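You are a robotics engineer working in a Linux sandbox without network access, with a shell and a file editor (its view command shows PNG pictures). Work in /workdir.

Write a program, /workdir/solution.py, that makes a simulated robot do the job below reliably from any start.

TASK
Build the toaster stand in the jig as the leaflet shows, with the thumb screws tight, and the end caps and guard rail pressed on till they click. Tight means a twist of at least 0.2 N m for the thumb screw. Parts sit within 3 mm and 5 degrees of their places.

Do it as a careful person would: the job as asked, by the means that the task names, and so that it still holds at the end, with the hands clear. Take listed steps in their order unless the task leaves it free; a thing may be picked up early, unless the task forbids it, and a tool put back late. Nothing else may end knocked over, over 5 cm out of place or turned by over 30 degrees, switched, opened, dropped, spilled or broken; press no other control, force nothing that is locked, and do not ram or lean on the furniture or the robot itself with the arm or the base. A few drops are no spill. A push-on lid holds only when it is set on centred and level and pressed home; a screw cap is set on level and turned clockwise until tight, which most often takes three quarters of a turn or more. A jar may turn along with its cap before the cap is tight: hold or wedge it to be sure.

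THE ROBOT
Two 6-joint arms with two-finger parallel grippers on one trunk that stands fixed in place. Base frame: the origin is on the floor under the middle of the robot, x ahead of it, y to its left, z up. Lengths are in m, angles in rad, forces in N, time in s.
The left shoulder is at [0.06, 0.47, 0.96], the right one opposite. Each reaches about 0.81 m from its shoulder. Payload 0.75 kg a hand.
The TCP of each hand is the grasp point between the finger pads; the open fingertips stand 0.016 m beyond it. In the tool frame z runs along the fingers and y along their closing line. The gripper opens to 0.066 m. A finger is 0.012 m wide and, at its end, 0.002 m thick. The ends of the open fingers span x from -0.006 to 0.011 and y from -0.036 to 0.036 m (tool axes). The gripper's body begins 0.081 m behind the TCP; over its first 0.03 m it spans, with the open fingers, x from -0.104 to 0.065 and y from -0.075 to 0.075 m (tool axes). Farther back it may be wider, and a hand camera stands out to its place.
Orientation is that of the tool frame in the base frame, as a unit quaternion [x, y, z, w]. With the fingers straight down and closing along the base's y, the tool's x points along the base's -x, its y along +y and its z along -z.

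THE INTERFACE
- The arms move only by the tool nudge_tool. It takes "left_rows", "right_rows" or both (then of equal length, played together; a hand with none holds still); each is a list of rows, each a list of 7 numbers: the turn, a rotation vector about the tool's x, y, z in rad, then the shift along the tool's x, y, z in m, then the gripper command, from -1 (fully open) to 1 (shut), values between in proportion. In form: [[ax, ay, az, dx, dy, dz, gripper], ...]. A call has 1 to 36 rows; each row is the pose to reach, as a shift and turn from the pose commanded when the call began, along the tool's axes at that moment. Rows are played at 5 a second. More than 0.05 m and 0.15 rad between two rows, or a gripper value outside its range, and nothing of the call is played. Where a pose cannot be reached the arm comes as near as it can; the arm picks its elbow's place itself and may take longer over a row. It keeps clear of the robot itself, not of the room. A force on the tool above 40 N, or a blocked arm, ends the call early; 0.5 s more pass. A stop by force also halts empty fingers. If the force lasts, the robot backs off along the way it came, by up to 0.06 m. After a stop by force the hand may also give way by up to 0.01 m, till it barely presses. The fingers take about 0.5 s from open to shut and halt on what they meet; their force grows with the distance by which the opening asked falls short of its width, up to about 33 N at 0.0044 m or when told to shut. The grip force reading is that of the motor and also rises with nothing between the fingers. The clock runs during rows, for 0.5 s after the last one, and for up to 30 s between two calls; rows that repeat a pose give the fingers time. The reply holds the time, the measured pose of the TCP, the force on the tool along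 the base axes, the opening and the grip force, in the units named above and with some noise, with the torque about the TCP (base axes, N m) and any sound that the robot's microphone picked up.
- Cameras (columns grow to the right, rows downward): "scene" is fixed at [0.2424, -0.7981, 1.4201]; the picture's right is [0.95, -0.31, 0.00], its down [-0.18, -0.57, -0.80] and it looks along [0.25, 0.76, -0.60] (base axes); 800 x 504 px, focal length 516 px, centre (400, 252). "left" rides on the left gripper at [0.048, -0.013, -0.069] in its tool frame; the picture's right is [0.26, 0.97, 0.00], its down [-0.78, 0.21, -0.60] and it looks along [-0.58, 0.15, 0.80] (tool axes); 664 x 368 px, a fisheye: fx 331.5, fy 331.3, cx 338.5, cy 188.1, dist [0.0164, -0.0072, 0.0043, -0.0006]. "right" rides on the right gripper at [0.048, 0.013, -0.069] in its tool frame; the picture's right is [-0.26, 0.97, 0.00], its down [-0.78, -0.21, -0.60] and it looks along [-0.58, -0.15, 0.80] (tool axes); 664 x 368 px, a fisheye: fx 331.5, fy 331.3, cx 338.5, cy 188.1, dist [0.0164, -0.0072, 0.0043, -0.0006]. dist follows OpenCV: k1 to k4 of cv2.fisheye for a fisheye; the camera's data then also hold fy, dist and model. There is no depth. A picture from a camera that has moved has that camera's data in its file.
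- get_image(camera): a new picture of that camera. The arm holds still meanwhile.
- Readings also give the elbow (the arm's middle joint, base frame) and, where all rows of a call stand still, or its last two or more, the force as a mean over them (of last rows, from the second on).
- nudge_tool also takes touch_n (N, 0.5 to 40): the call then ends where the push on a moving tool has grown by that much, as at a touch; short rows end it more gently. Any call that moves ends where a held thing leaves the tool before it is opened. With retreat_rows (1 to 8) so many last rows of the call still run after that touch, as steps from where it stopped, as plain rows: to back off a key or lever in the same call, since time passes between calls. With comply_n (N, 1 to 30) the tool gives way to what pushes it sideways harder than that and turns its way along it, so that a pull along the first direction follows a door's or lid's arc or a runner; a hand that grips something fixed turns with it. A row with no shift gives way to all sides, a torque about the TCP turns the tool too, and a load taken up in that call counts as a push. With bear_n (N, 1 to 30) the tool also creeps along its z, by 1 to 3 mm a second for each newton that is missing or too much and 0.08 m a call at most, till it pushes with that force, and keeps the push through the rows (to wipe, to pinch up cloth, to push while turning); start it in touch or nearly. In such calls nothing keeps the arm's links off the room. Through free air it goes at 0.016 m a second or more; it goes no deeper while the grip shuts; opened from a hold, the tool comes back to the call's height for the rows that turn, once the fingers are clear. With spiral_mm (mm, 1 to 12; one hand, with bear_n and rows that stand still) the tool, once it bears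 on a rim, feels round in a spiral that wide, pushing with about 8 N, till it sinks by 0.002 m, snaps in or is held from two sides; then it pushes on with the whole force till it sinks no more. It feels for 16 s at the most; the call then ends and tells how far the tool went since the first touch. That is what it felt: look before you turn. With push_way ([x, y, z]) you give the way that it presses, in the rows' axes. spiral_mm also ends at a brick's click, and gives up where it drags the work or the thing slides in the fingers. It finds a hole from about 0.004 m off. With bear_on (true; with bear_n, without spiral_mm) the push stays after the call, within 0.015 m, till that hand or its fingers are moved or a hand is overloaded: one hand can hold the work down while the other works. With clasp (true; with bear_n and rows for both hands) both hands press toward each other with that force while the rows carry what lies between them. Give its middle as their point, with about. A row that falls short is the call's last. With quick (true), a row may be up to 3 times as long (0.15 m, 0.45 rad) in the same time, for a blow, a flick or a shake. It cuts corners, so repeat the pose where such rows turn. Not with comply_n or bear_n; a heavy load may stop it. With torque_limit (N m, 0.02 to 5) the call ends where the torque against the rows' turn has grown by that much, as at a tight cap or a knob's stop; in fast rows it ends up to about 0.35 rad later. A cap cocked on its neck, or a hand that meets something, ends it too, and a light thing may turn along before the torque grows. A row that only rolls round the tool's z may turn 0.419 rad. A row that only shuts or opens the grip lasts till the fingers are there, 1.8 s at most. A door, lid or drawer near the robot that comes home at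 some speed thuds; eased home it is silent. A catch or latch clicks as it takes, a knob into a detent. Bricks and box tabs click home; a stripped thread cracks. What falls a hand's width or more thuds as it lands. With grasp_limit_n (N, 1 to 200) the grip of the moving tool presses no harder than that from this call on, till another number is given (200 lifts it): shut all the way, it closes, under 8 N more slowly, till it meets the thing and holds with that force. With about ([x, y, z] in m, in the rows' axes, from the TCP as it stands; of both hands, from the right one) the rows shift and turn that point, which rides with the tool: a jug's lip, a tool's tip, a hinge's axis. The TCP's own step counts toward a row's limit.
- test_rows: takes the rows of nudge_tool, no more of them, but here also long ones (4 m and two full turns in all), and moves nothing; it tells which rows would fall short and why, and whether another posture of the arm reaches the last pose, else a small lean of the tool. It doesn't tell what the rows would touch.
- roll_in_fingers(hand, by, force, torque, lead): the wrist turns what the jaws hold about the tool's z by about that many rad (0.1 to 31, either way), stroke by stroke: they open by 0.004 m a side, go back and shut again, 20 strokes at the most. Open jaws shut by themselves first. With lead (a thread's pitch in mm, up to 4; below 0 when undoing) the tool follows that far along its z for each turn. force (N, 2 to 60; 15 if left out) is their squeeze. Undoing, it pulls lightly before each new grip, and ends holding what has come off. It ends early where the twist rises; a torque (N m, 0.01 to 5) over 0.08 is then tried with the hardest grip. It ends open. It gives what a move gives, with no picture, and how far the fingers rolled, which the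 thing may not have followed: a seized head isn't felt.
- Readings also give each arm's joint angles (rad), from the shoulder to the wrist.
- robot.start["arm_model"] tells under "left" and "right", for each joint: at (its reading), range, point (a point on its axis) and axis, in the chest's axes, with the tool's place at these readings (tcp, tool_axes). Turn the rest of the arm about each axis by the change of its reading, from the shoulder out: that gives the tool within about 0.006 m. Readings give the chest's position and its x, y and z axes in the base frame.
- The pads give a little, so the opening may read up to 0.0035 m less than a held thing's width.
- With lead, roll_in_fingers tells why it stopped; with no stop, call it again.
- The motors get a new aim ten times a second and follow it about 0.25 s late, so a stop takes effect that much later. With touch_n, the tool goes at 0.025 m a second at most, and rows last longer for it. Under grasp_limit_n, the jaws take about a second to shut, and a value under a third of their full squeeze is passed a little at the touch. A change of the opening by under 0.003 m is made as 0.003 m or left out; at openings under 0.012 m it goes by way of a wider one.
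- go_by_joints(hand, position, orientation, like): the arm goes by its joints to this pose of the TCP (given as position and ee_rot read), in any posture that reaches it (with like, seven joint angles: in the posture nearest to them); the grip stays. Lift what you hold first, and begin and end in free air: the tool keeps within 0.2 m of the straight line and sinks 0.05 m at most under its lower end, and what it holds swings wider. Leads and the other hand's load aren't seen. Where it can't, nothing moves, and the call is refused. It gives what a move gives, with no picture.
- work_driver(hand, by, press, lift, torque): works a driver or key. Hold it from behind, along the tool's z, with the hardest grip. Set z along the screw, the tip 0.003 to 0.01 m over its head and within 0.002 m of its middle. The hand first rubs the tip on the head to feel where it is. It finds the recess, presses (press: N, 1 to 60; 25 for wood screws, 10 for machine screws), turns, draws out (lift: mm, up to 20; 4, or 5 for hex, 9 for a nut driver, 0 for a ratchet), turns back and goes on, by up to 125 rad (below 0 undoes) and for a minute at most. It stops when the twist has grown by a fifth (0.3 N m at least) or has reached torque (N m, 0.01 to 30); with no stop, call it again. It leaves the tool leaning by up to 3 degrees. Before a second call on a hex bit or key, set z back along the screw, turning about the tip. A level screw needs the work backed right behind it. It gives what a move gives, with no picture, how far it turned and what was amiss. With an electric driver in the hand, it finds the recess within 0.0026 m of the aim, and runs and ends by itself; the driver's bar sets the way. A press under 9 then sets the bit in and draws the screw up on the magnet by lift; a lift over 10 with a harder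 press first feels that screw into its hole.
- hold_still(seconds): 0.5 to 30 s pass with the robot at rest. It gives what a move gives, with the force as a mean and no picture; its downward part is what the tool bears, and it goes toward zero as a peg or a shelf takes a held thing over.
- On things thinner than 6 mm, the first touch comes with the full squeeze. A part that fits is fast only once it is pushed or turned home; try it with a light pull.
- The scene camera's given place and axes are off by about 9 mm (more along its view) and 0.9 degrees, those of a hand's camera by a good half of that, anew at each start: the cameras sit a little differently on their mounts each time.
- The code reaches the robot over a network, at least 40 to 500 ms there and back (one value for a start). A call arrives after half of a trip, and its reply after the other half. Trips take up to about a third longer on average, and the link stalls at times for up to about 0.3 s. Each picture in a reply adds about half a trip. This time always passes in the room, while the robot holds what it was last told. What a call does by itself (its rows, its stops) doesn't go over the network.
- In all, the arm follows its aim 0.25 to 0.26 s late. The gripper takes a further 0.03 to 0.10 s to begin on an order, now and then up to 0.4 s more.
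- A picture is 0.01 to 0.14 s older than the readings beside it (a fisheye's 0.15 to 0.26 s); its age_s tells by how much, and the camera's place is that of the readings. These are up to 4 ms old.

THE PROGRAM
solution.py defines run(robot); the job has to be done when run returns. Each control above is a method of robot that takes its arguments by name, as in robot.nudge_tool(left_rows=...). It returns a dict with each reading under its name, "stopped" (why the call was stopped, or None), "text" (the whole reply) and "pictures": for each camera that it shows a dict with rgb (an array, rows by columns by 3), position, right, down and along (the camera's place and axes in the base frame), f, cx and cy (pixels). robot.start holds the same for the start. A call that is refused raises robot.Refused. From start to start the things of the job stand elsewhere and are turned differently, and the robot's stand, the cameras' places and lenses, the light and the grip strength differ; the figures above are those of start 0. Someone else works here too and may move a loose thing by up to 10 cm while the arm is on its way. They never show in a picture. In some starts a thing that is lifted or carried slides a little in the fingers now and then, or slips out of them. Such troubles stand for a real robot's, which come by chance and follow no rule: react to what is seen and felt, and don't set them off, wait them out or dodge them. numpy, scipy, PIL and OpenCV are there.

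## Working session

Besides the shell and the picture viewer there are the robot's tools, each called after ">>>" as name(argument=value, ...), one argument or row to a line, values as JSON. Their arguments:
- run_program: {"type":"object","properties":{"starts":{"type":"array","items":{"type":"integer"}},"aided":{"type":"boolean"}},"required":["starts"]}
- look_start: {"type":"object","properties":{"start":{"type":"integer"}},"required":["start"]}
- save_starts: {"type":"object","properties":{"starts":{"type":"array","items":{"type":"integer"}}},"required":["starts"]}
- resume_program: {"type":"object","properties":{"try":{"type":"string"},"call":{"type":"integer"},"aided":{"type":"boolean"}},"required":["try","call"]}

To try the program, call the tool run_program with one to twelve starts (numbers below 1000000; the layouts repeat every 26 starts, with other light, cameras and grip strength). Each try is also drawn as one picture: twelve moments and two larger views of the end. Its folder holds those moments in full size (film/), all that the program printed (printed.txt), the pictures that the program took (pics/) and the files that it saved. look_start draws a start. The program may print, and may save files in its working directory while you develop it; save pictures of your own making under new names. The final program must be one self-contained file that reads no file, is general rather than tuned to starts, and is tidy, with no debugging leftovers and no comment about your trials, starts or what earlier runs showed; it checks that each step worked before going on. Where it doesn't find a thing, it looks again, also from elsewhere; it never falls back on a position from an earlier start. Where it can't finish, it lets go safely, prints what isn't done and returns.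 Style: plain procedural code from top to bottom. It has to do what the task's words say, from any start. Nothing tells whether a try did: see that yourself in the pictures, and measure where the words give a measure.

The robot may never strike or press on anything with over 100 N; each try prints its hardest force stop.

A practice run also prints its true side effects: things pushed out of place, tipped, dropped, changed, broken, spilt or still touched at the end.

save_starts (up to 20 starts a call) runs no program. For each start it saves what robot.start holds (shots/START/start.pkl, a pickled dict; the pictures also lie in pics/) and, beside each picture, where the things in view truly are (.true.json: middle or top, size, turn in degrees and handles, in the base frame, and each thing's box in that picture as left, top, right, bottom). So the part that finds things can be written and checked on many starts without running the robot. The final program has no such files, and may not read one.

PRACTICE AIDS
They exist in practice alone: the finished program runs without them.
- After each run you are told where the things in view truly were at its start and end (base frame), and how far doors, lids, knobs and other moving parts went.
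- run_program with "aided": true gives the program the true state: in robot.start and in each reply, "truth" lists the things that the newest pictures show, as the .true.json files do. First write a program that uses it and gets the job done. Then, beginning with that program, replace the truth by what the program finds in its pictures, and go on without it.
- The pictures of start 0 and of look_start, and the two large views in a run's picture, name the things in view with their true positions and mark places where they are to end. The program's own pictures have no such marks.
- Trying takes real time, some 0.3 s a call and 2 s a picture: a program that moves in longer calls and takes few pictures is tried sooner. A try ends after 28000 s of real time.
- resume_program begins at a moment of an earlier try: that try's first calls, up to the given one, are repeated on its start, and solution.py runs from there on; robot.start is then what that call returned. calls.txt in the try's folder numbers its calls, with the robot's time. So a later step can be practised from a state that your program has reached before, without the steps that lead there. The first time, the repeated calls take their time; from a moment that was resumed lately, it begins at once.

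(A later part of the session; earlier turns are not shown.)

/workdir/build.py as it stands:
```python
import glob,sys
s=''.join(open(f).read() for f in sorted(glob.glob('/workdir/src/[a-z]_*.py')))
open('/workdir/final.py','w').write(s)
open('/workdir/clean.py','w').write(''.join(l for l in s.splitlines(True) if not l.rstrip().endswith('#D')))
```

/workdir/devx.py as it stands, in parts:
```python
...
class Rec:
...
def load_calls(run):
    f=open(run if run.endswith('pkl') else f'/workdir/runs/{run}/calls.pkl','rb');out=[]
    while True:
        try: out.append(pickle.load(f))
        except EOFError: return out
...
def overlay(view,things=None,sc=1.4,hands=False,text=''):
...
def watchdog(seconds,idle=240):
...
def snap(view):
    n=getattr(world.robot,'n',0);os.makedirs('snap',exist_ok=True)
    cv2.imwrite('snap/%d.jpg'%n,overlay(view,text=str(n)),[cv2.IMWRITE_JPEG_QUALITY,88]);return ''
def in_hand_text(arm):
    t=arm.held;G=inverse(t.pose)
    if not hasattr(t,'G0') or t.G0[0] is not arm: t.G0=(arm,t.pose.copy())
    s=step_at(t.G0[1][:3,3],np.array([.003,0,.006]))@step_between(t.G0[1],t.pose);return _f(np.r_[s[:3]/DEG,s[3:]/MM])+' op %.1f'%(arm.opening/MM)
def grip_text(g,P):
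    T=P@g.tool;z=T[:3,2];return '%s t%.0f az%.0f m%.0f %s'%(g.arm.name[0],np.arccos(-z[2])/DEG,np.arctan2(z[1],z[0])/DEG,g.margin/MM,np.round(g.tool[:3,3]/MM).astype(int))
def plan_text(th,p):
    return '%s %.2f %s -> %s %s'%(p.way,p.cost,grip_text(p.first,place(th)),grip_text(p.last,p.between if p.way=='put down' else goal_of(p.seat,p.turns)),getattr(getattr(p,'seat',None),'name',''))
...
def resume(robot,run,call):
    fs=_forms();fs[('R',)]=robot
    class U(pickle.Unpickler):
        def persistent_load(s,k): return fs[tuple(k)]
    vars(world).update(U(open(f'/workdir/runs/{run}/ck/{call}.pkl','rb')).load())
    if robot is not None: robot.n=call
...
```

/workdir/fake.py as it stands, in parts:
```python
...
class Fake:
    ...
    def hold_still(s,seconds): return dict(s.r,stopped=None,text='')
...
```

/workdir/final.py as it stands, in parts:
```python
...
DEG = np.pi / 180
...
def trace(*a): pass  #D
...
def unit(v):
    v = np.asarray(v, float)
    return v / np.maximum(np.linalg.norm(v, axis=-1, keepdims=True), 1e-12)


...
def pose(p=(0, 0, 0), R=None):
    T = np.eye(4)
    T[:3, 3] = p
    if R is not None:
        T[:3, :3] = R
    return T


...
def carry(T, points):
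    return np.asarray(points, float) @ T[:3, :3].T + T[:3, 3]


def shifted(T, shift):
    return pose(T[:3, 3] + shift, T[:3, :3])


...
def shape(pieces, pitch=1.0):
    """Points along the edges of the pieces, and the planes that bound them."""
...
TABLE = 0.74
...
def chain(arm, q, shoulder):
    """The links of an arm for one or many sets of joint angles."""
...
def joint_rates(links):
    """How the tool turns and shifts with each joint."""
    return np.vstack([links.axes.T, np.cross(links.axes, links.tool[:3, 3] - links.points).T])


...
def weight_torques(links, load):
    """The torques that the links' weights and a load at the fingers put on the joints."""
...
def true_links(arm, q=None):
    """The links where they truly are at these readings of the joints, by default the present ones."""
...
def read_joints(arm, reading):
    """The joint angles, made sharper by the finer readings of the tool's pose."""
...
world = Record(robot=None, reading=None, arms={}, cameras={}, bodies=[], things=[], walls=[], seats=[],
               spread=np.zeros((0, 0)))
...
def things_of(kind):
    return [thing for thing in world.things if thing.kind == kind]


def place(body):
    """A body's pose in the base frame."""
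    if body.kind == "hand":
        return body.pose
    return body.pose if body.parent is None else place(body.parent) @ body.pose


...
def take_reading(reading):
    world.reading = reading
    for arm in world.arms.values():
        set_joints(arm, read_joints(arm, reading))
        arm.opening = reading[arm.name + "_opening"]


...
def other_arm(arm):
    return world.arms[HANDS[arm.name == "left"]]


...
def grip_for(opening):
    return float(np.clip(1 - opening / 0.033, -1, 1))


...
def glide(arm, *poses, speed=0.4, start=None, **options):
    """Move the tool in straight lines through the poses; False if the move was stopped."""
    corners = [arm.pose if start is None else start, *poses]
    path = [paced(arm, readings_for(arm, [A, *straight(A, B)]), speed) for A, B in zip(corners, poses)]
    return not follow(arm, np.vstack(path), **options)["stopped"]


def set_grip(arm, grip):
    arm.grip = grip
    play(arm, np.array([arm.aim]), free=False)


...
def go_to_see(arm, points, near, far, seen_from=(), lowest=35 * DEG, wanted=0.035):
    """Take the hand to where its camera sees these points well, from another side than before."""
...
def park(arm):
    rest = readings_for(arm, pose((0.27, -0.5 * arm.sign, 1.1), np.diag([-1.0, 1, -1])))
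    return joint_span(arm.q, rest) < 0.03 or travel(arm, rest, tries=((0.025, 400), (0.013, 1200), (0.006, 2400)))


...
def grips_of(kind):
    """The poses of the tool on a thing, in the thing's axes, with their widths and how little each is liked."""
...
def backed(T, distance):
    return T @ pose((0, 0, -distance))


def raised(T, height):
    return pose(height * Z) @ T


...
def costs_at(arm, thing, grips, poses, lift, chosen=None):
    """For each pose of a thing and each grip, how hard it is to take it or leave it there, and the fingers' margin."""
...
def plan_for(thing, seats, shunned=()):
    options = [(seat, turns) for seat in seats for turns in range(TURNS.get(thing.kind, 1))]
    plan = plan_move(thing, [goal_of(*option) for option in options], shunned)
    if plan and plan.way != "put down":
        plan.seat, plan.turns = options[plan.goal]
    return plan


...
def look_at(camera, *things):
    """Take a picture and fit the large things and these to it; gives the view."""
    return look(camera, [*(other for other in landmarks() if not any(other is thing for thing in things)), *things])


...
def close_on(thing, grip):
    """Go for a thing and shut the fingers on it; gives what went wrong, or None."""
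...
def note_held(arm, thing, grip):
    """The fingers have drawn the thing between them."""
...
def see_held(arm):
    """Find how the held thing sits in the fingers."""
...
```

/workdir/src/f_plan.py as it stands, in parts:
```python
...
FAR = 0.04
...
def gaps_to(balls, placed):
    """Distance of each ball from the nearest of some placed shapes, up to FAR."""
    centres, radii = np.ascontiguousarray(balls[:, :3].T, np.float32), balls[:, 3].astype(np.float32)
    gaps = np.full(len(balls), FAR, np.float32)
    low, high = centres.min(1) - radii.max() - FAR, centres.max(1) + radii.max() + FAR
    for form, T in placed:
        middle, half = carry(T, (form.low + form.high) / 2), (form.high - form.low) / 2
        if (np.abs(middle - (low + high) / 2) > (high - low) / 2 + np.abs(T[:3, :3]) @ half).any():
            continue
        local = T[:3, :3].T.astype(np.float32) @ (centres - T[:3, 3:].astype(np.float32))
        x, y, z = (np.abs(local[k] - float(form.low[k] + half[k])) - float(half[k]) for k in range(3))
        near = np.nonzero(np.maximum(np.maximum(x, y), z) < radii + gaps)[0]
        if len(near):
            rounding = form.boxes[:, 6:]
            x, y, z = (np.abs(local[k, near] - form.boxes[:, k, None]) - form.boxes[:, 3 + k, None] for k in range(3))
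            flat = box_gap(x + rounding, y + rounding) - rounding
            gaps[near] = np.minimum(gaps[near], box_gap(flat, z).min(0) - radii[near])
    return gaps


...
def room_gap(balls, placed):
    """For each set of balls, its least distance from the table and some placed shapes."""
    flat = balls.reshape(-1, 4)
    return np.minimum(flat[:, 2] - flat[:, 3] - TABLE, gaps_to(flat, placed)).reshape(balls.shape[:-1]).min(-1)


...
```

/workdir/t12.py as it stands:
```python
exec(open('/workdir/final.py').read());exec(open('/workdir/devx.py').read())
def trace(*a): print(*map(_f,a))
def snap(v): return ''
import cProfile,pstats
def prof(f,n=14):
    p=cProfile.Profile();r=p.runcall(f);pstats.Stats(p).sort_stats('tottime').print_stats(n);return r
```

View /workdir/v/c.png

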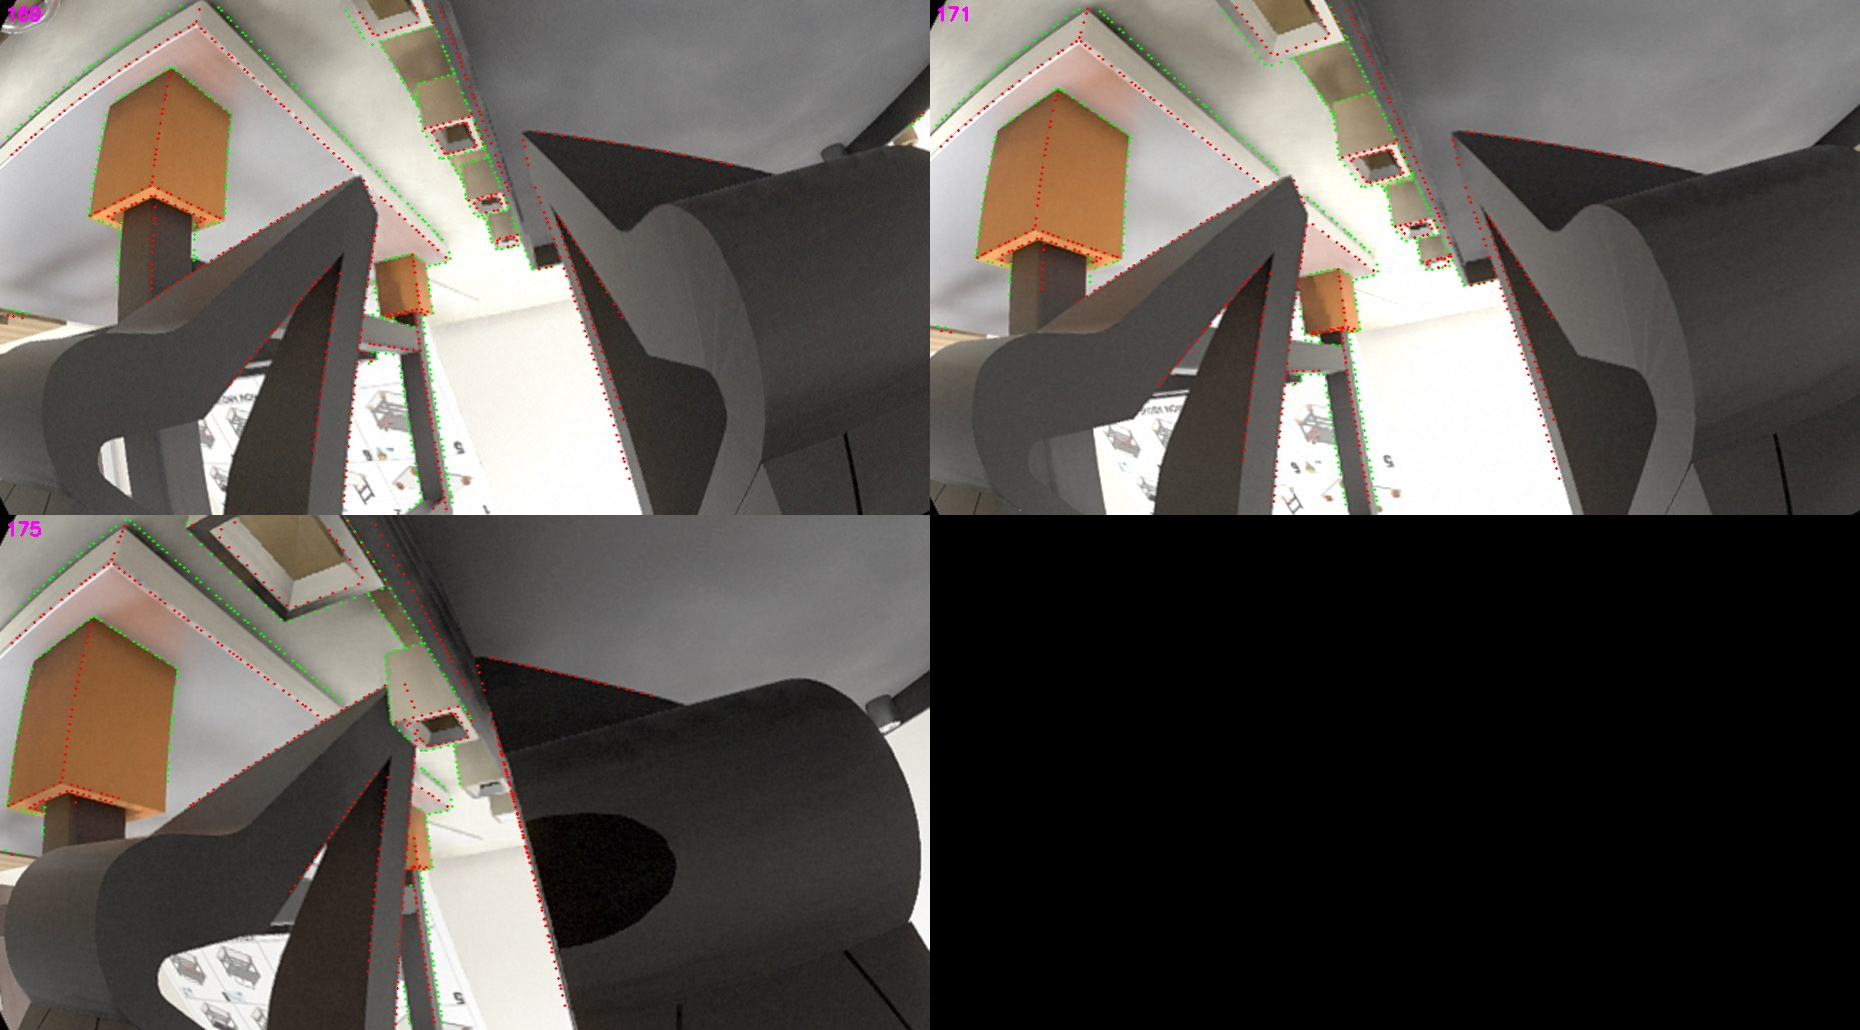

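```bash
cd /workdir; python - <<'E'
s=open('src/f_plan.py').read()
s=s.replace('''    gaps = np.full(len(balls), FAR, np.float32)
    low,''','''    gaps = np.full(len(balls), FAR, np.float32)
    if not len(balls):
        return gaps
    low,''')
s=s.replace("np.minimum(flat[:, 2] - flat[:, 3] - TABLE, gaps_to(flat, placed)).reshape(balls.shape[:-1]).min(-1)","np.minimum(flat[:, 2] - flat[:, 3] - TABLE, gaps_to(flat, placed)).reshape(balls.shape[:-1]).min(-1)")
open('src/f_plan.py','w').write(s)
s=open('devx.py').read()
s+='''
def rd(arm,label=''):
    r=world.reading;n=arm.name
    trace(label,'p',arm.pose[:3,3]*1000,'F',np.array(r.get(n+'_mean force',r[n+'_force'])),'T*10',np.array(r[n+'_wrist_torque'])*10,'op',arm.opening*1000,'ff',r[n+'_finger_force'],'lag',(arm.aim-arm.q)*1000)
'''
open('devx.py','w').write(s)
E
python build.py
cat > solution.py <<'E'
exec(open('/workdir/final.py').read());exec(open('/workdir/devx.py').read())
def run(robot):
    watchdog(900);robot=Rec(robot);resume(robot,'014_start10',166)
    th=things_of('shelf')[0];seats=[s for s in world.seats if not s.thing]
    p=plan_for(th,seats);trace(plan_text(th,p));arm=p.first.arm;o=other_arm(arm)
    trace(close_on(th,p.first));note_held(arm,th,p.first);rd(arm,'shut')
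    pts=np.array([carry(arm.pose,(-.03,-.075,-.096)),arm.pose[:3,3]]);eyes=[]
    for k in range(3):
        if go_to_see(o,pts,.15,.3,eyes,5*DEG):
            v=look_at(o.name,th);eyes.append(v.pose[:3,3]);cv2.imwrite('o%d.jpg'%k,overlay(v,hands=True))
    T=arm.pose.copy()
    for k in range(1,14):
        ok=glide(arm,raised(T,.004*k),start=raised(T,.004*(k-1)),speed=.1,free=False);rd(arm,'up %d'%k)
        if not ok: break
    v=look_at(o.name,th);cv2.imwrite('o3.jpg',overlay(v,hands=True));see_held(arm)
E
```

```text
(no output)
```

>>> resume_program(
  try="014_start10",
  call=166,
)

```text
start 10: the program ran to its end; ended at 429 s after 18 calls; force stops 1, the hardest at 40 N; side effects: ts shelf is still touched; picture: runs/015_start10/film.png
truly, at the start (base frame, m): assembly jig middle [0.553, -0.24, 0.764], turned -90.0 degrees; side frame middle [0.468, -0.61, 0.851], turned 90.0 degrees; side frame middle [0.468, -0.675, 0.851], turned 90.0 degrees; cross brace middle [0.468, -0.468, 0.764], turned 0.0 degrees; cross brace middle [0.468, -0.512, 0.764], turned 0.0 degrees; cross brace middle [0.468, -0.556, 0.764], turned 0.0 degrees; steel shelf middle [0.473, 0.072, 0.77], turned 0.0 degrees; utensil hook middle [0.359, -0.227, 0.754], turned 81.0 degrees; utensil hook middle [0.368, -0.19, 0.784], turned -92.0 degrees; utensil hook middle [0.373, -0.102, 0.754], turned 161.0 degrees; utensil hook middle [0.368, -0.29, 0.784], turned -90.0 degrees; utensil hook middle [0.373, -0.403, 0.754], turned 101.0 degrees; guard rail middle [0.473, 0.215, 0.781], turned 0.0 degrees; thumb screw middle [0.308, -0.053, 0.749], turned 61.0 degrees; end cap middle [0.311, -0.272, 0.758], turned -90.0 degrees; thumb screw middle [0.285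, -0.13, 0.758], turned -128.0 degrees
truly, at the end (base frame, m): assembly jig middle [0.553, -0.24, 0.764], turned -90.0 degrees; side frame middle [0.553, -0.11, 0.854], turned -90.0 degrees; side frame middle [0.553, -0.37, 0.854], turned 90.0 degrees; cross brace middle [0.494, -0.239, 0.809], turned 90.0 degrees; cross brace middle [0.614, -0.239, 0.809], turned 90.0 degrees; cross brace middle [0.554, -0.24, 0.809], turned 90.0 degrees; steel shelf middle [0.472, 0.072, 0.773], turned 0.0 degrees; utensil hook middle [0.359, -0.227, 0.754], turned 81.0 degrees; utensil hook middle [0.368, -0.19, 0.784], turned -92.0 degrees; utensil hook middle [0.373, -0.102, 0.754], turned 161.0 degrees; utensil hook middle [0.368, -0.29, 0.784], turned -90.0 degrees; utensil hook middle [0.373, -0.403, 0.754], turned 101.0 degrees; guard rail middle [0.473, 0.215, 0.781], turned 0.0 degrees; thumb screw middle [0.308, -0.053, 0.749], turned 61.0 degrees; end cap middle [0.311, -0.272, 0.758], turned -90.0 degrees; thumb screw middle [0.285, -0.13, 0.758], turned -128.0 degrees
```

```bash
cd /workdir; cat runs/015_start10/log.txt | cut -c1-220; python -c "
import cv2,numpy as np,glob
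ims=[cv2.imread(f) for f in sorted(glob.glob('runs/015_start10/o?.jpg'))];print(len(ims))
while len(ims)%2: ims.append(ims[0]*0)
cv2.imwrite('v/c.png',np.vstack([np.hstack(ims[i:i+2]) for i in range(0,len(ims),2)]))"
```

```text
166 271/1 direct 2.58 r t40 az0 m9 [-97   3  24] -> r t40 az-90 m9 [-97   3  24] shelf
169 278/2 pre-grasp shelf 1 (0.88 199) 
170 279/2 bring 1.41 -0.04
171 280/2 near (0.86 292) 
172 281/2 bring 1.05 -0.25
173 282/2 shut 14.7 of 14.6
173 282/2 None
173 282/2 shut p [471.4 -14.1 785.8] F [-9.8 -14.7 5.5] T*10 [3.0 -0.8 3.2] op 14.7 ff 32.5 lag [-2.7 -10.0 -6.6 -5.8 -6.7 -0.5]
178 298/2 up 1 p [472.6 -13.9 788.1] F [8.3 12.4 -14.7] T*10 [-3.0 -1.2 0.2] op 14.9 ff 32.8 lag [0.1 -55.9 -10.7 -9.0 2.5 13.4]
179 300/2 up 2 p [472.5 -14.0 790.2] F [10.4 16.1 -16.8] T*10 [-1.4 -1.7 2.4] op 14.9 ff 32.9 lag [4.0 -59.7 -10.2 -6.8 3.4 14.2]
180 301/2 up 3 p [471.6 -14.3 791.7] F [10.1 14.8 -17.7] T*10 [-1.2 -2.0 2.2] op 14.9 ff 33.5 lag [2.9 -63.8 -9.4 -9.1 1.3 14.0]
181 303/2 up 4 p [470.7 -14.5 791.9] F [11.9 17.8 -21.1] T*10 [-0.5 -2.7 2.5] op 14.9 ff 33.0 lag [1.9 -70.4 -9.4 -7.7 3.2 10.9]
182 305/2 !! nudge_tool stopped in row 3 (right hand): the force on the tool passed its limit at 40 N (the readings are from after the stop); the commanded pose is now the measured one ()
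182 305/2 up 5 p [470.6 -14.6 792.1] F [3.3 5.2 -1.6] T*10 [-3.4 -0.3 -1.4] op 14.9 ff 32.9 lag [0.0 0.0 0.0 0.0 0.0 0.0]
184 308/3 held (0.91 70) [0.0 0.0 0.0 0.0 0.0 0.0] op 14.9 
3
```

View /workdir/v/c.png

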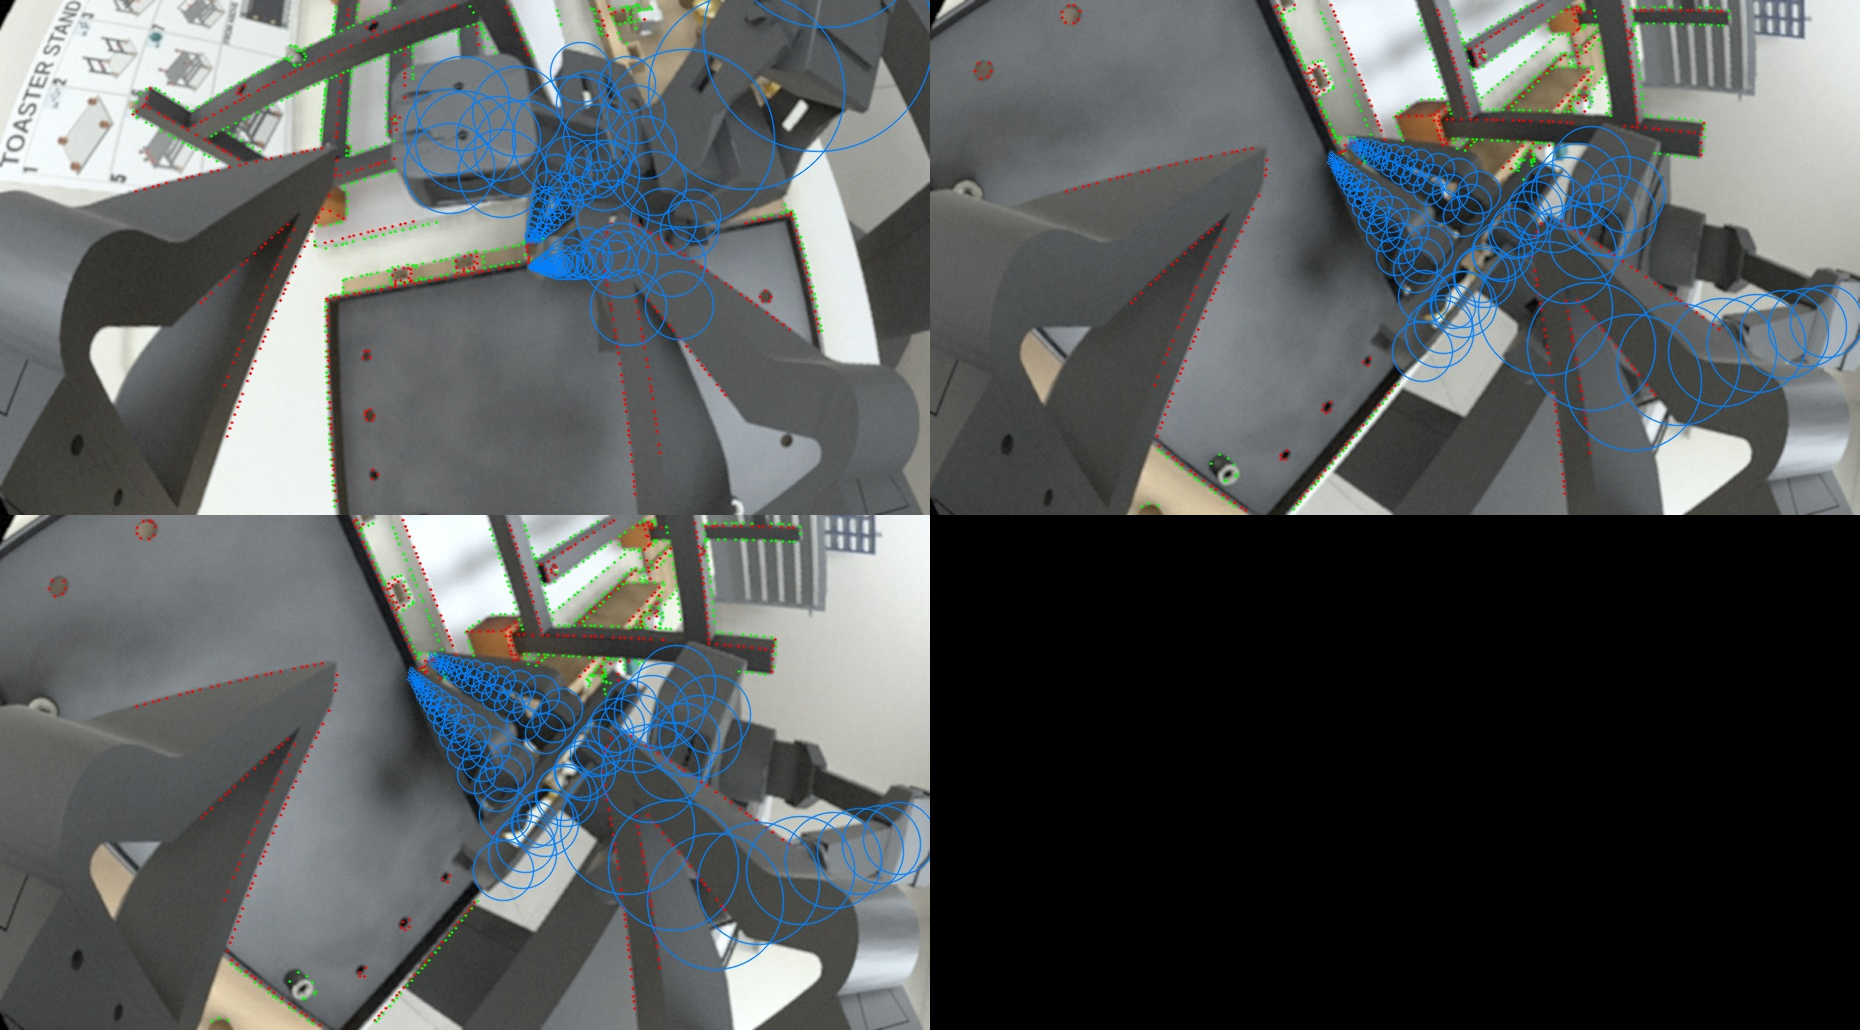

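```bash
cd /workdir; cat > t15.py <<'E'
exec(open('/workdir/t12.py').read())
resume(None,'014_start10',175)
def show(run,h,ns):
  calls=load_calls(run);arm=world.arms[h]
  for n in ns:
    if n>=len(calls): break
    r=calls[n][2]
    if h+'_force' in r:
        q=read_joints(arm,r);L=chain(arm,q,arm.shoulder);F=np.array(r.get(h+'_mean force',r[h+'_force']));T=np.array(r[h+'_wrist_torque'])
        print(n,'q',q,'tau',(joint_rates(L).T@np.r_[T,F]).round(1),'own',weight_torques(L,0).round(1)[1:5],'F',F)
show('015_start10','right',range(3,18));print()
show('014_start9','left',range(234,245));print()
show('014_start10','right',list(range(44,56))+list(range(95,104)))
E
python t15.py; python - <<'E'
import pickle
f=open('/workdir/runs/015_start10/calls.pkl','rb')
for i in range(14): c=pickle.load(f)
print(c[0],c[1]);print(c[2]['text'])
E
```

```text
4 q [ 1.008  0.859  1.258 -0.794  0.82   1.618] tau [-1.9 -0.   3.5  0.4  3.  -0. ] own [8.6 3.3 0.3 0. ] F [ -7.9 -13.    4.7]
6 q [ 0.993  0.916  1.207 -0.81   0.805  1.623] tau [-1.6 -0.   3.3  0.6  2.8  0.1] own [8.7 3.3 0.3 0. ] F [ -8.4 -12.3   4.9]
7 q [ 0.992  0.919  1.201 -0.808  0.807  1.62 ] tau [-1.4 -0.4  3.5  0.4  2.6 -0.1] own [8.7 3.3 0.3 0. ] F [ -9.79 -14.68   5.47]
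8 q [ 0.992  0.92   1.199 -0.808  0.806  1.618] tau [-1.5 -0.9  2.5  0.2  2.1 -0.1] own [8.7 3.3 0.3 0. ] F [ -7.2 -11.9   5.4]
10 q [ 0.992  0.922  1.196 -0.808  0.809  1.617] tau [-1.1 -1.7  1.4  0.1  1.6 -0.1] own [8.8 3.3 0.3 0. ] F [-5.7 -9.3  5.8]
12 q [ 0.99   0.917  1.196 -0.801  0.809  1.601] tau [ 1.5  6.3  0.3  0.3 -2.2 -0.2] own [8.8 3.3 0.3 0. ] F [  8.3  12.4 -14.7]
13 q [ 0.99   0.913  1.196 -0.798  0.812  1.593] tau [ 2.3  6.7 -0.5  0.2 -3.3 -0.3] own [8.7 3.3 0.3 0. ] F [ 10.4  16.1 -16.8]
14 q [ 0.991  0.909  1.196 -0.791  0.819  1.585] tau [ 1.9  7.4  0.1  0.3 -3.  -0.2] own [8.7 3.3 0.3 0. ] F [ 10.1  14.8 -17.7]
15 q [ 0.992  0.908  1.196 -0.787  0.822  1.581] tau [ 2.3  8.8  0.1  0.4 -3.7 -0.2] own [8.7 3.3 0.3 0. ] F [ 11.9  17.8 -21.1]
16 q [ 0.992  0.907  1.197 -0.785  0.823  1.577] tau [ 0.5  0.2 -1.1 -0.3 -0.7 -0.1] own [8.7 3.3 0.3 0. ] F [ 3.3  5.2 -1.6]

234 q [ 0.779  0.513  1.869 -0.737  0.551  1.487] tau [-1.  -0.2  3.   0.4  1.8  0.1] own [6.6 2.7 0.2 0. ] F [-6.9  7.2  4.3]
235 q [ 0.777  0.514  1.859 -0.728  0.553  1.477] tau [-0.7 -0.   3.1  0.3  1.8 -0. ] own [6.7 2.7 0.2 0. ] F [-7.3  7.1  3.8]
237 q [ 0.763  0.572  1.83  -0.766  0.526  1.506] tau [-0.8 -0.3  3.2  0.4  2.   0.1] own [6.9 2.6 0.2 0. ] F [-7.9  7.2  5. ]
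238 q [ 0.761  0.574  1.827 -0.768  0.527  1.506] tau [-0.5 -0.8  2.9  0.4  1.4 -0. ] own [6.9 2.6 0.2 0. ] F [-8.28  7.72  5.41]
239 q [ 0.761  0.486  1.817 -0.661  0.603  1.389] tau [ 0.   6.5  3.6  0.9 -0.3  0.1] own [6.7 2.9 0.2 0.1] F [  0.5   0.  -14.5]
242 q [ 0.667  0.441  1.65  -0.079  0.82   0.189] tau [-3.   6.3  4.5 -0.   1.   1. ] own [6.9 3.3 0.  0.2] F [  1.1   4.3 -12.7]
243 q [ 0.699  0.417  1.61   0.041  0.853 -0.174] tau [-0.1 -0.7 -1.1  0.1 -0.3  0.1] own [ 6.9  3.4 -0.   0.2] F [ 2.4 -1.8  1.5]
244 q [ 0.7    0.417  1.61   0.04   0.852 -0.174] tau [-0.7 -0.5 -0.6 -0.1 -0.1  0.1] own [ 6.9  3.4 -0.   0.2] F [1.9 0.1 1.3]

44 q [-0.317  0.635  1.162 -0.047  1.683 -0.234] tau [ 0.4 -0.6 -5.  -0.1 -3.6 -0. ] own [ 7.8  3.3  0.  -0.2] F [20.32 -6.42 -0.03]
45 q [-0.319  0.607  1.076 -0.047  1.797 -0.241] tau [-0.   4.6  1.3  0.2 -1.9  0. ] own [ 7.7  3.3  0.  -0.2] F [  3.8  -1.3 -11.2]
47 q [ 0.362  0.642  0.834 -0.132  1.623 -1.605] tau [-0.5  3.6  5.9  0.4  4.3  0. ] own [8.1 3.6 0.1 0. ] F [-18.2  -6.7  -7.5]
48 q [ 0.721  0.743  0.805 -0.194  1.337 -2.318] tau [-0.2  2.   3.6  0.2  2.8  0. ] own [8.7 3.8 0.1 0.2] F [-9.8 -7.7 -2.9]
50 q [ 0.721  0.744  0.805 -0.194  1.336 -2.317] tau [-0.1  1.9  3.1  0.2  2.4  0. ] own [8.7 3.8 0.1 0.2] F [-8.2 -6.5 -2.8]
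52 q [ 0.719  0.745  0.814 -0.194  1.311 -2.309] tau [ 0.  -0.9 -0.8 -0.1 -0.1 -0. ] own [8.7 3.8 0.1 0.2] F [1.6 1.4 2.2]
53 q [ 0.714  0.75   0.81  -0.183  1.318 -2.315] tau [0.3 1.1 0.6 0.2 0.  0. ] own [8.7 3.8 0.1 0.2] F [ 0.1  0.8 -1.8]
54 q [ 0.717  0.749  0.859 -0.188  1.273 -2.304] tau [ 1.3  1.5 -2.   0.2 -2.9 -0. ] own [8.7 3.8 0.1 0.2] F [10.6 10.7 -3.3]
55 q [ 0.717  0.751  0.867 -0.192  1.262 -2.298] tau [ 0.  -0.9 -0.6  0.1  0.1 -0. ] own [8.7 3.8 0.1 0.2] F [1.  0.8 2.2]
95 q [-0.129  0.378  1.986  0.04   0.784 -0.042] tau [ 0.1  3.6  1.9  0.  -0.3  0. ] own [ 5.8  2.5 -0.  -0. ] F [  0.    0.4 -10.3]
97 q [ 0.317  1.034  0.593  0.055  1.517 -1.176] tau [-0.6  4.   6.2 -0.2  5.2  0. ] own [ 9.3  3.6 -0.  -0. ] F [-25.5  -9.8  -1.9]
99 q [ 0.316  1.034  0.592  0.055  1.517 -1.177] tau [0.2 2.7 4.7 0.1 4.1 0. ] own [ 9.3  3.6 -0.  -0. ] F [-20.4  -6.6  -0.8]
101 q [ 0.315  1.037  0.588  0.055  1.519 -1.177] tau [ 0.4  2.5  3.7  0.1  3.  -0. ] own [ 9.3  3.6 -0.  -0. ] F [-15.1  -4.5  -1.5]
103 q [ 0.315  1.038  0.587  0.054  1.519 -1.176] tau [-0.4  1.5  2.4 -0.1  2.   0. ] own [ 9.3  3.6 -0.  -0. ] F [-9.9 -4.1 -0.7]
nudge_tool {'right_rows': [[-0.0026952555362172643, 0.0005567389914748697, 0.0024898756373793207, 0.00039250921209788014, 0.001681208850859775, -0.002681439401283514, 1.0], [-0.002860995130399123, 0.0006111030660858808, -0.003191376766461428, -0.0008387947424002284, 0.001847019122129187, -0.00424500428513469, 1.0], [-0.002860995130399123, 0.0006111030660858808, -0.003191376766461428, -0.0008387947424002284, 0.001847019122129187, -0.00424500428513469, 1.0]]}
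time: 422.4
left_position: [0.5221, 0.0879, 0.9272]
left_ee_rot: [0.873, -0.223, 0.124, 0.417]
left_force: [-7.6, 3.4, 1.7]
left_wrist_torque: [-0.04, -0.08, 0.08]
left_opening: 0.066
left_finger_force: 0.1
left_joint angles: [0.459, 0.654, 0.0, 1.292, 1.0, 0.956, 2.588]
left_elbow: [0.2659, 0.3681, 1.1621]
right_position: [0.4747, -0.0275, 0.785]
right_ee_rot: [0.048, 0.944, 0.012, 0.326]
right_force: [10.4, 16.1, -16.8]
right_wrist_torque: [-0.14, -0.17, 0.24]
right_opening: 0.0149
right_finger_force: 32.9
right_joint angles: [0.99, 0.913, 0.0, 1.196, -0.798, 0.812, 1.592]
right_elbow: [0.21, -0.2411, 1.0961]
right joints allow a turn about the tool's z of: [1.396, -4.538]
chest position: [0.0001, -0.0, 0.96]
chest axes: [[1.0, 0.0, -0.0001], [0.0, 1.0, 0.0], [0.0001, 0.0, 1.0]]
```

```bash
cd /workdir; cat > solution.py <<'E'
exec(open('/workdir/final.py').read());exec(open('/workdir/devx.py').read())
def run(robot):
    watchdog(900);robot=Rec(robot);resume(robot,'014_start10',166)
    th=things_of('shelf')[0];seats=[s for s in world.seats if not s.thing]
    p=plan_for(th,seats);trace(plan_text(th,p));arm=p.first.arm;o=other_arm(arm)
    trace(close_on(th,p.first));set_grip(arm,grip_for(.03));rd(arm,'open')
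    T=arm.pose.copy()
    for k in range(1,5):
        ok=glide(arm,raised(T,.005*k),start=raised(T,.005*(k-1)),speed=.1,free=False);rd(arm,'up %d'%k)
    glide(arm,backed(arm.pose,.04));park(arm)
    arm=o;g=grips_of('shelf');c,m=costs_at(arm,th,g,[place(th)],.04);c=c[0]+g.costs+100*np.abs(carry(np.eye(4),(g.tools@[.003,0,.009,1])[:,:3])[:,1]);k=c.argmin()
    gr=Record(arm=arm,tool=g.tools[k],width=g.widths[k],cost=0,margin=m[0,k]);trace(grip_text(gr,place(th)),c[k])
    trace(close_on(th,gr));note_held(arm,th,gr);rd(arm,'shut')
    T=arm.pose.copy()
    for k in range(1,10):
        ok=glide(arm,raised(T,.005*k),start=raised(T,.005*(k-1)),speed=.1,free=False);rd(arm,'up %d'%k)
        if not ok: break
    see_held(arm)
    for k in range(9,5,-1):
        ok=glide(arm,raised(T,.005*(k-1)),start=raised(T,.005*k),speed=.1,free=False);rd(arm,'down %d'%k)
    see_held(arm)
E
```

```text
(no output)
```

>>> resume_program(
  try="014_start10",
  call=166,
)

```text
start 10: the program ran to its end; ended at 456 s after 33 calls; force stops 5, the hardest at 40 N; side effects: ts shelf is still touched; picture: runs/016_start10/film.png
truly, at the start (base frame, m): assembly jig middle [0.553, -0.24, 0.764], turned -90.0 degrees; side frame middle [0.468, -0.61, 0.851], turned 90.0 degrees; side frame middle [0.468, -0.675, 0.851], turned 90.0 degrees; cross brace middle [0.468, -0.468, 0.764], turned 0.0 degrees; cross brace middle [0.468, -0.512, 0.764], turned 0.0 degrees; cross brace middle [0.468, -0.556, 0.764], turned 0.0 degrees; steel shelf middle [0.473, 0.072, 0.77], turned 0.0 degrees; utensil hook middle [0.359, -0.227, 0.754], turned 81.0 degrees; utensil hook middle [0.368, -0.19, 0.784], turned -92.0 degrees; utensil hook middle [0.373, -0.102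, 0.754], turned 161.0 degrees; utensil hook middle [0.368, -0.29, 0.784], turned -90.0 degrees; utensil hook middle [0.373, -0.403, 0.754], turned 101.0 degrees; guard rail middle [0.473, 0.215, 0.781], turned 0.0 degrees; thumb screw middle [0.308, -0.053, 0.749], turned 61.0 degrees; end cap middle [0.311, -0.272, 0.758], turned -90.0 degrees; thumb screw middle [0.285, -0.13, 0.758], turned -128.0 degrees
truly, at the end (base frame, m): assembly jig middle [0.553, -0.24, 0.764], turned -90.0 degrees; side frame middle [0.553, -0.11, 0.854], turned -90.0 degrees; side frame middle [0.553, -0.37, 0.854], turned 90.0 degrees; cross brace middle [0.494, -0.239, 0.809], turned 90.0 degrees; cross brace middle [0.614, -0.239, 0.809], turned 90.0 degrees; cross brace middle [0.554, -0.24, 0.809], turned 90.0 degrees; steel shelf middle [0.47, 0.076, 0.773], turned 1.0 degrees; utensil hook middle [0.359, -0.227, 0.754], turned 81.0 degrees; utensil hook middle [0.368, -0.19, 0.784], turned -92.0 degrees; utensil hook middle [0.373, -0.102, 0.754], turned 161.0 degrees; utensil hook middle [0.368, -0.29, 0.784], turned -90.0 degrees; utensil hook middle [0.373, -0.403, 0.754], turned 101.0 degrees; guard rail middle [0.473, 0.215, 0.781], turned 0.0 degrees; thumb screw middle [0.308, -0.053, 0.749], turned 61.0 degrees; end cap middle [0.311, -0.272, 0.758], turned -90.0 degrees; thumb screw middle [0.285, -0.13, 0.758], turned -128.0 degrees
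```

```bash
cd /workdir; cat runs/016_start10/log.txt | cut -c1-220
```

```text
166 0/1 direct 2.58 r t40 az0 m9 [-97   3  24] -> r t40 az-90 m9 [-97   3  24] shelf
169 10/1 pre-grasp shelf 1 (0.86 196) 
170 11/1 bring 0.99 0.34
171 12/1 near (0.86 293) 
172 13/1 bring 0.37 -0.61
173 14/1 shut 14.7 of 14.6
173 14/1 None
174 16/2 open p [470.5 -14.4 785.9] F [-5.8 -8.5 5.0] T*10 [-2.3 1.2 -2.4] op 29.7 ff 0.10 lag [-2.9 -7.1 -12.3 -1.9 -1.4 -11.4]
175 17/2 up 1 p [470.4 -14.1 788.7] F [9.9 14.4 -9.3] T*10 [2.0 -1.0 2.6] op 29.7 ff 0.00 lag [-1.3 -39.8 -0.9 -4.2 7.2 -0.2]
176 18/2 up 2 p [470.2 -15.6 792.9] F [8.1 10.7 -9.2] T*10 [2.2 -1.4 2.4] op 29.7 ff 0.00 lag [2.9 -40.5 -1.5 -5.4 1.0 -2.2]
177 19/2 up 3 p [469.6 -16.1 797.8] F [6.2 8.4 -8.4] T*10 [2.1 -1.0 2.4] op 29.7 ff 0.20 lag [3.1 -38.6 -4.6 -8.1 1.7 -2.7]
178 20/2 up 4 p [470.6 -14.7 804.4] F [6.0 9.5 -8.6] T*10 [1.7 -0.7 2.0] op 29.7 ff 0.00 lag [2.8 -37.4 -9.9 0.4 6.8 -11.6]
180 23/2 l t40 az0 m9 [-97   8  19] 1.29
183 29/2 pre-grasp shelf 1 (0.78 313) 
184 30/2 bring 0.68 0.74
185 31/2 near (0.77 372) 
186 32/2 bring 1.71 -1.89
187 34/2 bring 1.78 -1.78
188 36/2 bring 1.92 -0.94
189 37/2 shut 14.7 of 14.6
189 37/2 None
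189 37/2 shut p [467.3 -13.3 781.5] F [-7.8 13.5 6.9] T*10 [-2.2 -1.1 -3.2] op 14.7 ff 33.1 lag [-1.1 -8.7 -8.9 -1.9 -5.5 0.2]
190 40/2 up 1 p [467.3 -10.7 782.7] F [4.5 -8.7 -12.5] T*10 [-4.7 -1.6 -2.9] op 14.9 ff 32.7 lag [-0.7 -57.9 -8.3 -14.0 -1.2 -15.6]
191 42/2 up 2 p [467.1 -10.4 785.2] F [11.7 -22.4 -14.9] T*10 [-3.3 0.0 -0.3] op 14.9 ff 33.1 lag [3.1 -58.8 -15.2 -11.2 8.0 -26.9]
192 44/2 up 3 p [466.5 -9.5 786.8] F [11.9 -20.1 -17.6] T*10 [-6.9 -0.6 -2.6] op 14.9 ff 33.5 lag [3.0 -64.9 -13.3 -13.9 5.2 -30.1]
193 47/2 !! nudge_tool stopped in row 4 (left hand): the force on the tool passed its limit at 40 N (the readings are from after the stop); the commanded pose is now the measured one ()
193 47/2 up 4 p [464.7 -8.1 785.4] F [-2.3 5.1 -1.0] T*10 [-3.0 -1.3 -3.3] op 14.9 ff 33.1 lag [0.0 0.0 0.0 0.0 0.0 0.0]
194 48/2 held (0.92 356) [0.0 0.0 0.0 0.0 0.0 0.0] op 14.9 
195 50/2 !! nudge_tool stopped in row 3 (left hand): the force on the tool passed its limit at 40 N (the readings are from after the stop); the commanded pose is now the measured one ()
195 50/2 down 9 p [463.9 -6.0 784.0] F [1.9 -1.7 -1.1] T*10 [-0.9 1.5 0.5] op 14.9 ff 32.7 lag [0.0 0.0 0.0 0.0 0.0 0.0]
196 52/3 !! nudge_tool stopped in row 4 (left hand): the force on the tool passed its limit at 40 N (the readings are from after the stop); the commanded pose is now the measured one ()
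196 52/3 down 8 p [463.4 -6.3 783.4] F [0.2 1.9 -1.6] T*10 [-2.3 -1.2 -3.1] op 14.9 ff 33.0 lag [0.0 0.0 0.0 0.0 0.0 0.0]
197 54/3 !! nudge_tool stopped in row 4 (left hand): the force on the tool passed its limit at 40 N (the readings are from after the stop); the commanded pose is now the measured one ()
197 54/3 down 7 p [463.3 -6.5 784.4] F [1.8 -1.3 -2.5] T*10 [-2.3 -0.7 -2.3] op 14.9 ff 33.1 lag [0.0 0.0 0.0 0.0 0.0 0.0]
198 56/3 !! nudge_tool stopped in row 4 (left hand): the force on the tool passed its limit at 40 N (the readings are from after the stop); the commanded pose is now the measured one ()
198 56/3 down 6 p [466.1 -10.1 789.2] F [2.4 -3.6 -2.4] T*10 [-2.5 0.1 -2.2] op 14.9 ff 32.8 lag [0.0 0.0 0.0 0.0 0.0 0.0]
199 57/3 held (0.90 190) [0.4 0.3 -0.2 -0.4 0.1 0.3] op 14.9 
```

```bash
cd /workdir; cat > solution.py <<'E'
exec(open('/workdir/final.py').read());exec(open('/workdir/devx.py').read())
def run(robot):
    watchdog(900);robot=Rec(robot);resume(robot,'014_start10',166)
    th=things_of('shelf')[0];th.mass=.6
    arm=world.arms['left'];o=other_arm(arm);park(o)
    g=grips_of('shelf');c,m=costs_at(arm,th,g,[place(th)],.04);c=c[0]+g.costs+100*np.abs((g.tools@[.003,0,.009,1])[:,1])+3*np.abs(np.arccos(-(place(th)@g.tools)[:,2,2])-50*DEG);k=c.argmin()
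    gr=Record(arm=arm,tool=g.tools[k],width=g.widths[k],cost=0,margin=m[0,k]);trace(grip_text(gr,place(th)),c[k])
    trace(close_on(th,gr));note_held(arm,th,gr);rd(arm,'shut');trace(arm.q)
    T=arm.pose.copy();L=true_links(arm);out=unit((L.wrist-L.shoulder)*(1,1,0));way=unit(Z+.35*out)
    for k in range(1,8):
        ok=glide(arm,shifted(T,.008*k*way),start=shifted(T,.008*(k-1)*way),speed=.1,free=False);rd(arm,'up %d'%k)
        if not ok: break
    see_held(arm)
    for s in (3,5,10):
        take_reading(robot.hold_still(seconds=s));rd(arm,'still')
    see_held(arm)
    if go_to_see(o,place(th)[None,:3,3],.25,.35,(),5*DEG):
        v=look_at(o.name,th);snap(v);trace(v.fits[th.name],in_hand_text(arm),place(th)[:3,2]*100,place(th)[:3,3]*1000)
    T=arm.pose.copy()
    for k in range(1,4):
        ok=glide(arm,shifted(T,-.004*k*way),start=shifted(T,-.004*(k-1)*way),speed=.1,free=False);rd(arm,'down %d'%k)
    T=arm.pose.copy()
    for k in range(1,5):
        ok=glide(arm,shifted(T,-.015*k*out),start=shifted(T,-.015*(k-1)*out),speed=.1,free=False);rd(arm,'in %d'%k)
        if not ok: break
    see_held(arm)
E
```

```text
(no output)
```

>>> resume_program(
  try="014_start10",
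  call=166,
)

```text
start 10: the program ran to its end; ended at 465 s after 29 calls; force stops 3, the hardest at 40 N; side effects: ts shelf is still touched; picture: runs/017_start10/film.png
truly, at the start (base frame, m): assembly jig middle [0.553, -0.24, 0.764], turned -90.0 degrees; side frame middle [0.468, -0.61, 0.851], turned 90.0 degrees; side frame middle [0.468, -0.675, 0.851], turned 90.0 degrees; cross brace middle [0.468, -0.468, 0.764], turned 0.0 degrees; cross brace middle [0.468, -0.512, 0.764], turned 0.0 degrees; cross brace middle [0.468, -0.556, 0.764], turned 0.0 degrees; steel shelf middle [0.473, 0.072, 0.77], turned 0.0 degrees; utensil hook middle [0.359, -0.227, 0.754], turned 81.0 degrees; utensil hook middle [0.368, -0.19, 0.784], turned -92.0 degrees; utensil hook middle [0.373, -0.102, 0.754], turned 161.0 degrees; utensil hook middle [0.368, -0.29, 0.784], turned -90.0 degrees; utensil hook middle [0.373, -0.403, 0.754], turned 101.0 degrees; guard rail middle [0.473, 0.215, 0.781], turned 0.0 degrees; thumb screw middle [0.308, -0.053, 0.749], turned 61.0 degrees; end cap middle [0.311, -0.272, 0.758], turned -90.0 degrees; thumb screw middle [0.285, -0.13, 0.758], turned -128.0 degrees
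truly, at the end (base frame, m): assembly jig middle [0.553, -0.24, 0.764], turned -90.0 degrees; side frame middle [0.553, -0.11, 0.854], turned -90.0 degrees; side frame middle [0.553, -0.37, 0.854], turned 90.0 degrees; cross brace middle [0.494, -0.239, 0.809], turned 90.0 degrees; cross brace middle [0.614, -0.239, 0.809], turned 90.0 degrees; cross brace middle [0.554, -0.24, 0.809], turned 90.0 degrees; steel shelf middle [0.48, 0.057, 0.803], turned 3.0 degrees; utensil hook middle [0.359, -0.227, 0.754], turned 81.0 degrees; utensil hook middle [0.368, -0.19, 0.784], turned -92.0 degrees; utensil hook middle [0.373, -0.102, 0.754], turned 161.0 degrees; utensil hook middle [0.368, -0.29, 0.784], turned -90.0 degrees; utensil hook middle [0.373, -0.403, 0.754], turned 101.0 degrees; guard rail middle [0.473, 0.215, 0.781], turned 0.0 degrees; thumb screw middle [0.308, -0.053, 0.749], turned 61.0 degrees; end cap middle [0.311, -0.272, 0.758], turned -90.0 degrees; thumb screw middle [0.285, -0.13, 0.758], turned -128.0 degrees
```

```bash
cd /workdir; cat runs/017_start10/log.txt | cut -c1-220
```

```text
167 3/1 l t40 az0 m9 [-97   8  19] 2.80
171 11/1 pre-grasp shelf 1 (0.91 382) 
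172 12/1 bring 1.81 -1.24
173 13/1 bring 0.36 -0.98
174 14/1 near (0.89 368) 
175 15/1 bring 0.53 -0.12
176 17/1 shut 14.9 of 14.6
176 17/1 None
176 17/1 shut p [466.6 -14.3 780.7] F [-3.3 5.2 4.5] T*10 [3.4 1.8 2.7] op 14.9 ff 33.2 lag [-1.3 -9.0 -10.6 0.1 -4.6 -4.7]
176 17/1 [1.1 1.0 1.0 -0.8 0.9 -1.6]
177 19/1 up 1 p [469.9 -15.9 789.3] F [2.8 -4.7 -16.2] T*10 [-6.7 -0.8 -2.2] op 14.9 ff 33.2 lag [-0.5 -59.0 -22.5 -14.0 5.2 -40.8]
178 20/1 up 2 p [471.2 -18.6 796.3] F [2.8 -5.0 -16.4] T*10 [-7.0 -1.3 -2.1] op 14.9 ff 32.9 lag [2.7 -60.2 -22.5 -14.0 7.5 -42.5]
179 22/1 up 3 p [472.1 -20.5 802.9] F [4.8 -8.3 -17.0] T*10 [-7.3 -1.3 -2.1] op 14.9 ff 33.0 lag [2.9 -60.5 -24.9 -16.2 8.2 -42.6]
180 24/1 up 4 p [473.2 -22.7 810.9] F [4.9 -7.5 -15.1] T*10 [-7.1 -1.2 -2.0] op 14.9 ff 32.9 lag [2.9 -59.4 -25.5 -18.9 7.0 -40.2]
181 25/2 up 5 p [474.7 -24.2 818.5] F [4.0 -7.9 -15.9] T*10 [-8.2 0.3 -1.0] op 14.9 ff 32.7 lag [2.5 -58.4 -29.8 -11.9 6.3 -52.9]
182 27/2 up 6 p [476.0 -27.6 828.3] F [-1.1 4.2 -10.1] T*10 [-7.3 -1.6 -1.5] op 15.0 ff 33.0 lag [2.4 -39.2 -29.8 -15.0 9.0 -50.3]
183 29/2 up 7 p [477.4 -30.5 838.1] F [-12.5 22.6 -3.4] T*10 [-6.9 -2.1 -1.9] op 15.0 ff 32.9 lag [0.4 -13.9 -28.9 -7.7 6.8 -51.7]
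184 31/2 held (0.90 334) [0.0 0.0 0.0 0.0 0.0 0.0] op 15.0 
185 37/2 still p [478.2 -31.9 838.9] F [-9.4 17.9 -2.8] T*10 [-6.5 -1.5 -1.2] op 15.0 ff 33.1 lag [0.2 -15.9 -25.3 -9.1 5.2 -51.9]
186 43/2 still p [478.3 -32.1 838.5] F [-7.2 13.4 -3.1] T*10 [-6.2 -0.7 -1.1] op 15.0 ff 32.6 lag [0.2 -17.7 -23.3 -9.1 5.0 -51.8]
187 52/2 still p [478.2 -32.1 837.1] F [-4.5 8.8 -3.5] T*10 [-5.9 -0.6 -0.6] op 15.0 ff 33.0 lag [0.2 -20.7 -21.3 -10.0 4.5 -50.6]
188 53/2 held (0.89 318) [0.1 0.2 0.1 0.2 0.0 -0.2] op 15.0 
190 59/2 (0.64 215) [-1.5 0.2 -1.3 -0.0 0.3 0.0] op 15.0 [-1.3 4.2 99.9] [483.5 63.9 814.2]
191 61/2 down 1 p [477.7 -31.6 834.0] F [8.5 -17.0 -11.8] T*10 [-6.6 1.5 -0.2] op 15.0 ff 33.6 lag [-2.7 -52.5 -11.4 -18.7 -2.1 -38.0]
192 62/2 !! nudge_tool stopped in row 4 (left hand): the force on the tool passed its limit at 40 N (the readings are from after the stop); the commanded pose is now the measured one ()
192 62/2 down 2 p [475.9 -30.0 825.6] F [0.3 -0.6 -2.7] T*10 [-3.4 -1.5 -0.5] op 15.0 ff 33.5 lag [0.0 0.0 0.0 0.0 0.0 0.0]
193 65/2 !! nudge_tool stopped in row 5 (left hand): the force on the tool passed its limit at 40 N (the readings are from after the stop); the commanded pose is now the measured one ()
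193 65/2 down 3 p [478.4 -32.3 830.9] F [-2.9 4.5 -2.6] T*10 [-4.9 -0.9 -1.1] op 15.1 ff 33.0 lag [0.0 0.0 0.0 0.0 0.0 0.0]
194 66/2 !! nudge_tool stopped in row 4 (left hand): the force on the tool passed its limit at 40 N (the readings are from after the stop); the commanded pose is now the measured one ()
194 66/2 in 1 p [477.1 -29.2 824.2] F [-2.0 6.0 -4.2] T*10 [-6.1 -1.7 -2.7] op 15.1 ff 32.7 lag [0.0 0.0 0.0 0.0 0.0 0.0]
195 68/3 held (0.89 256) [-1.5 0.6 -0.8 0.0 0.1 0.0] op 15.1 
```

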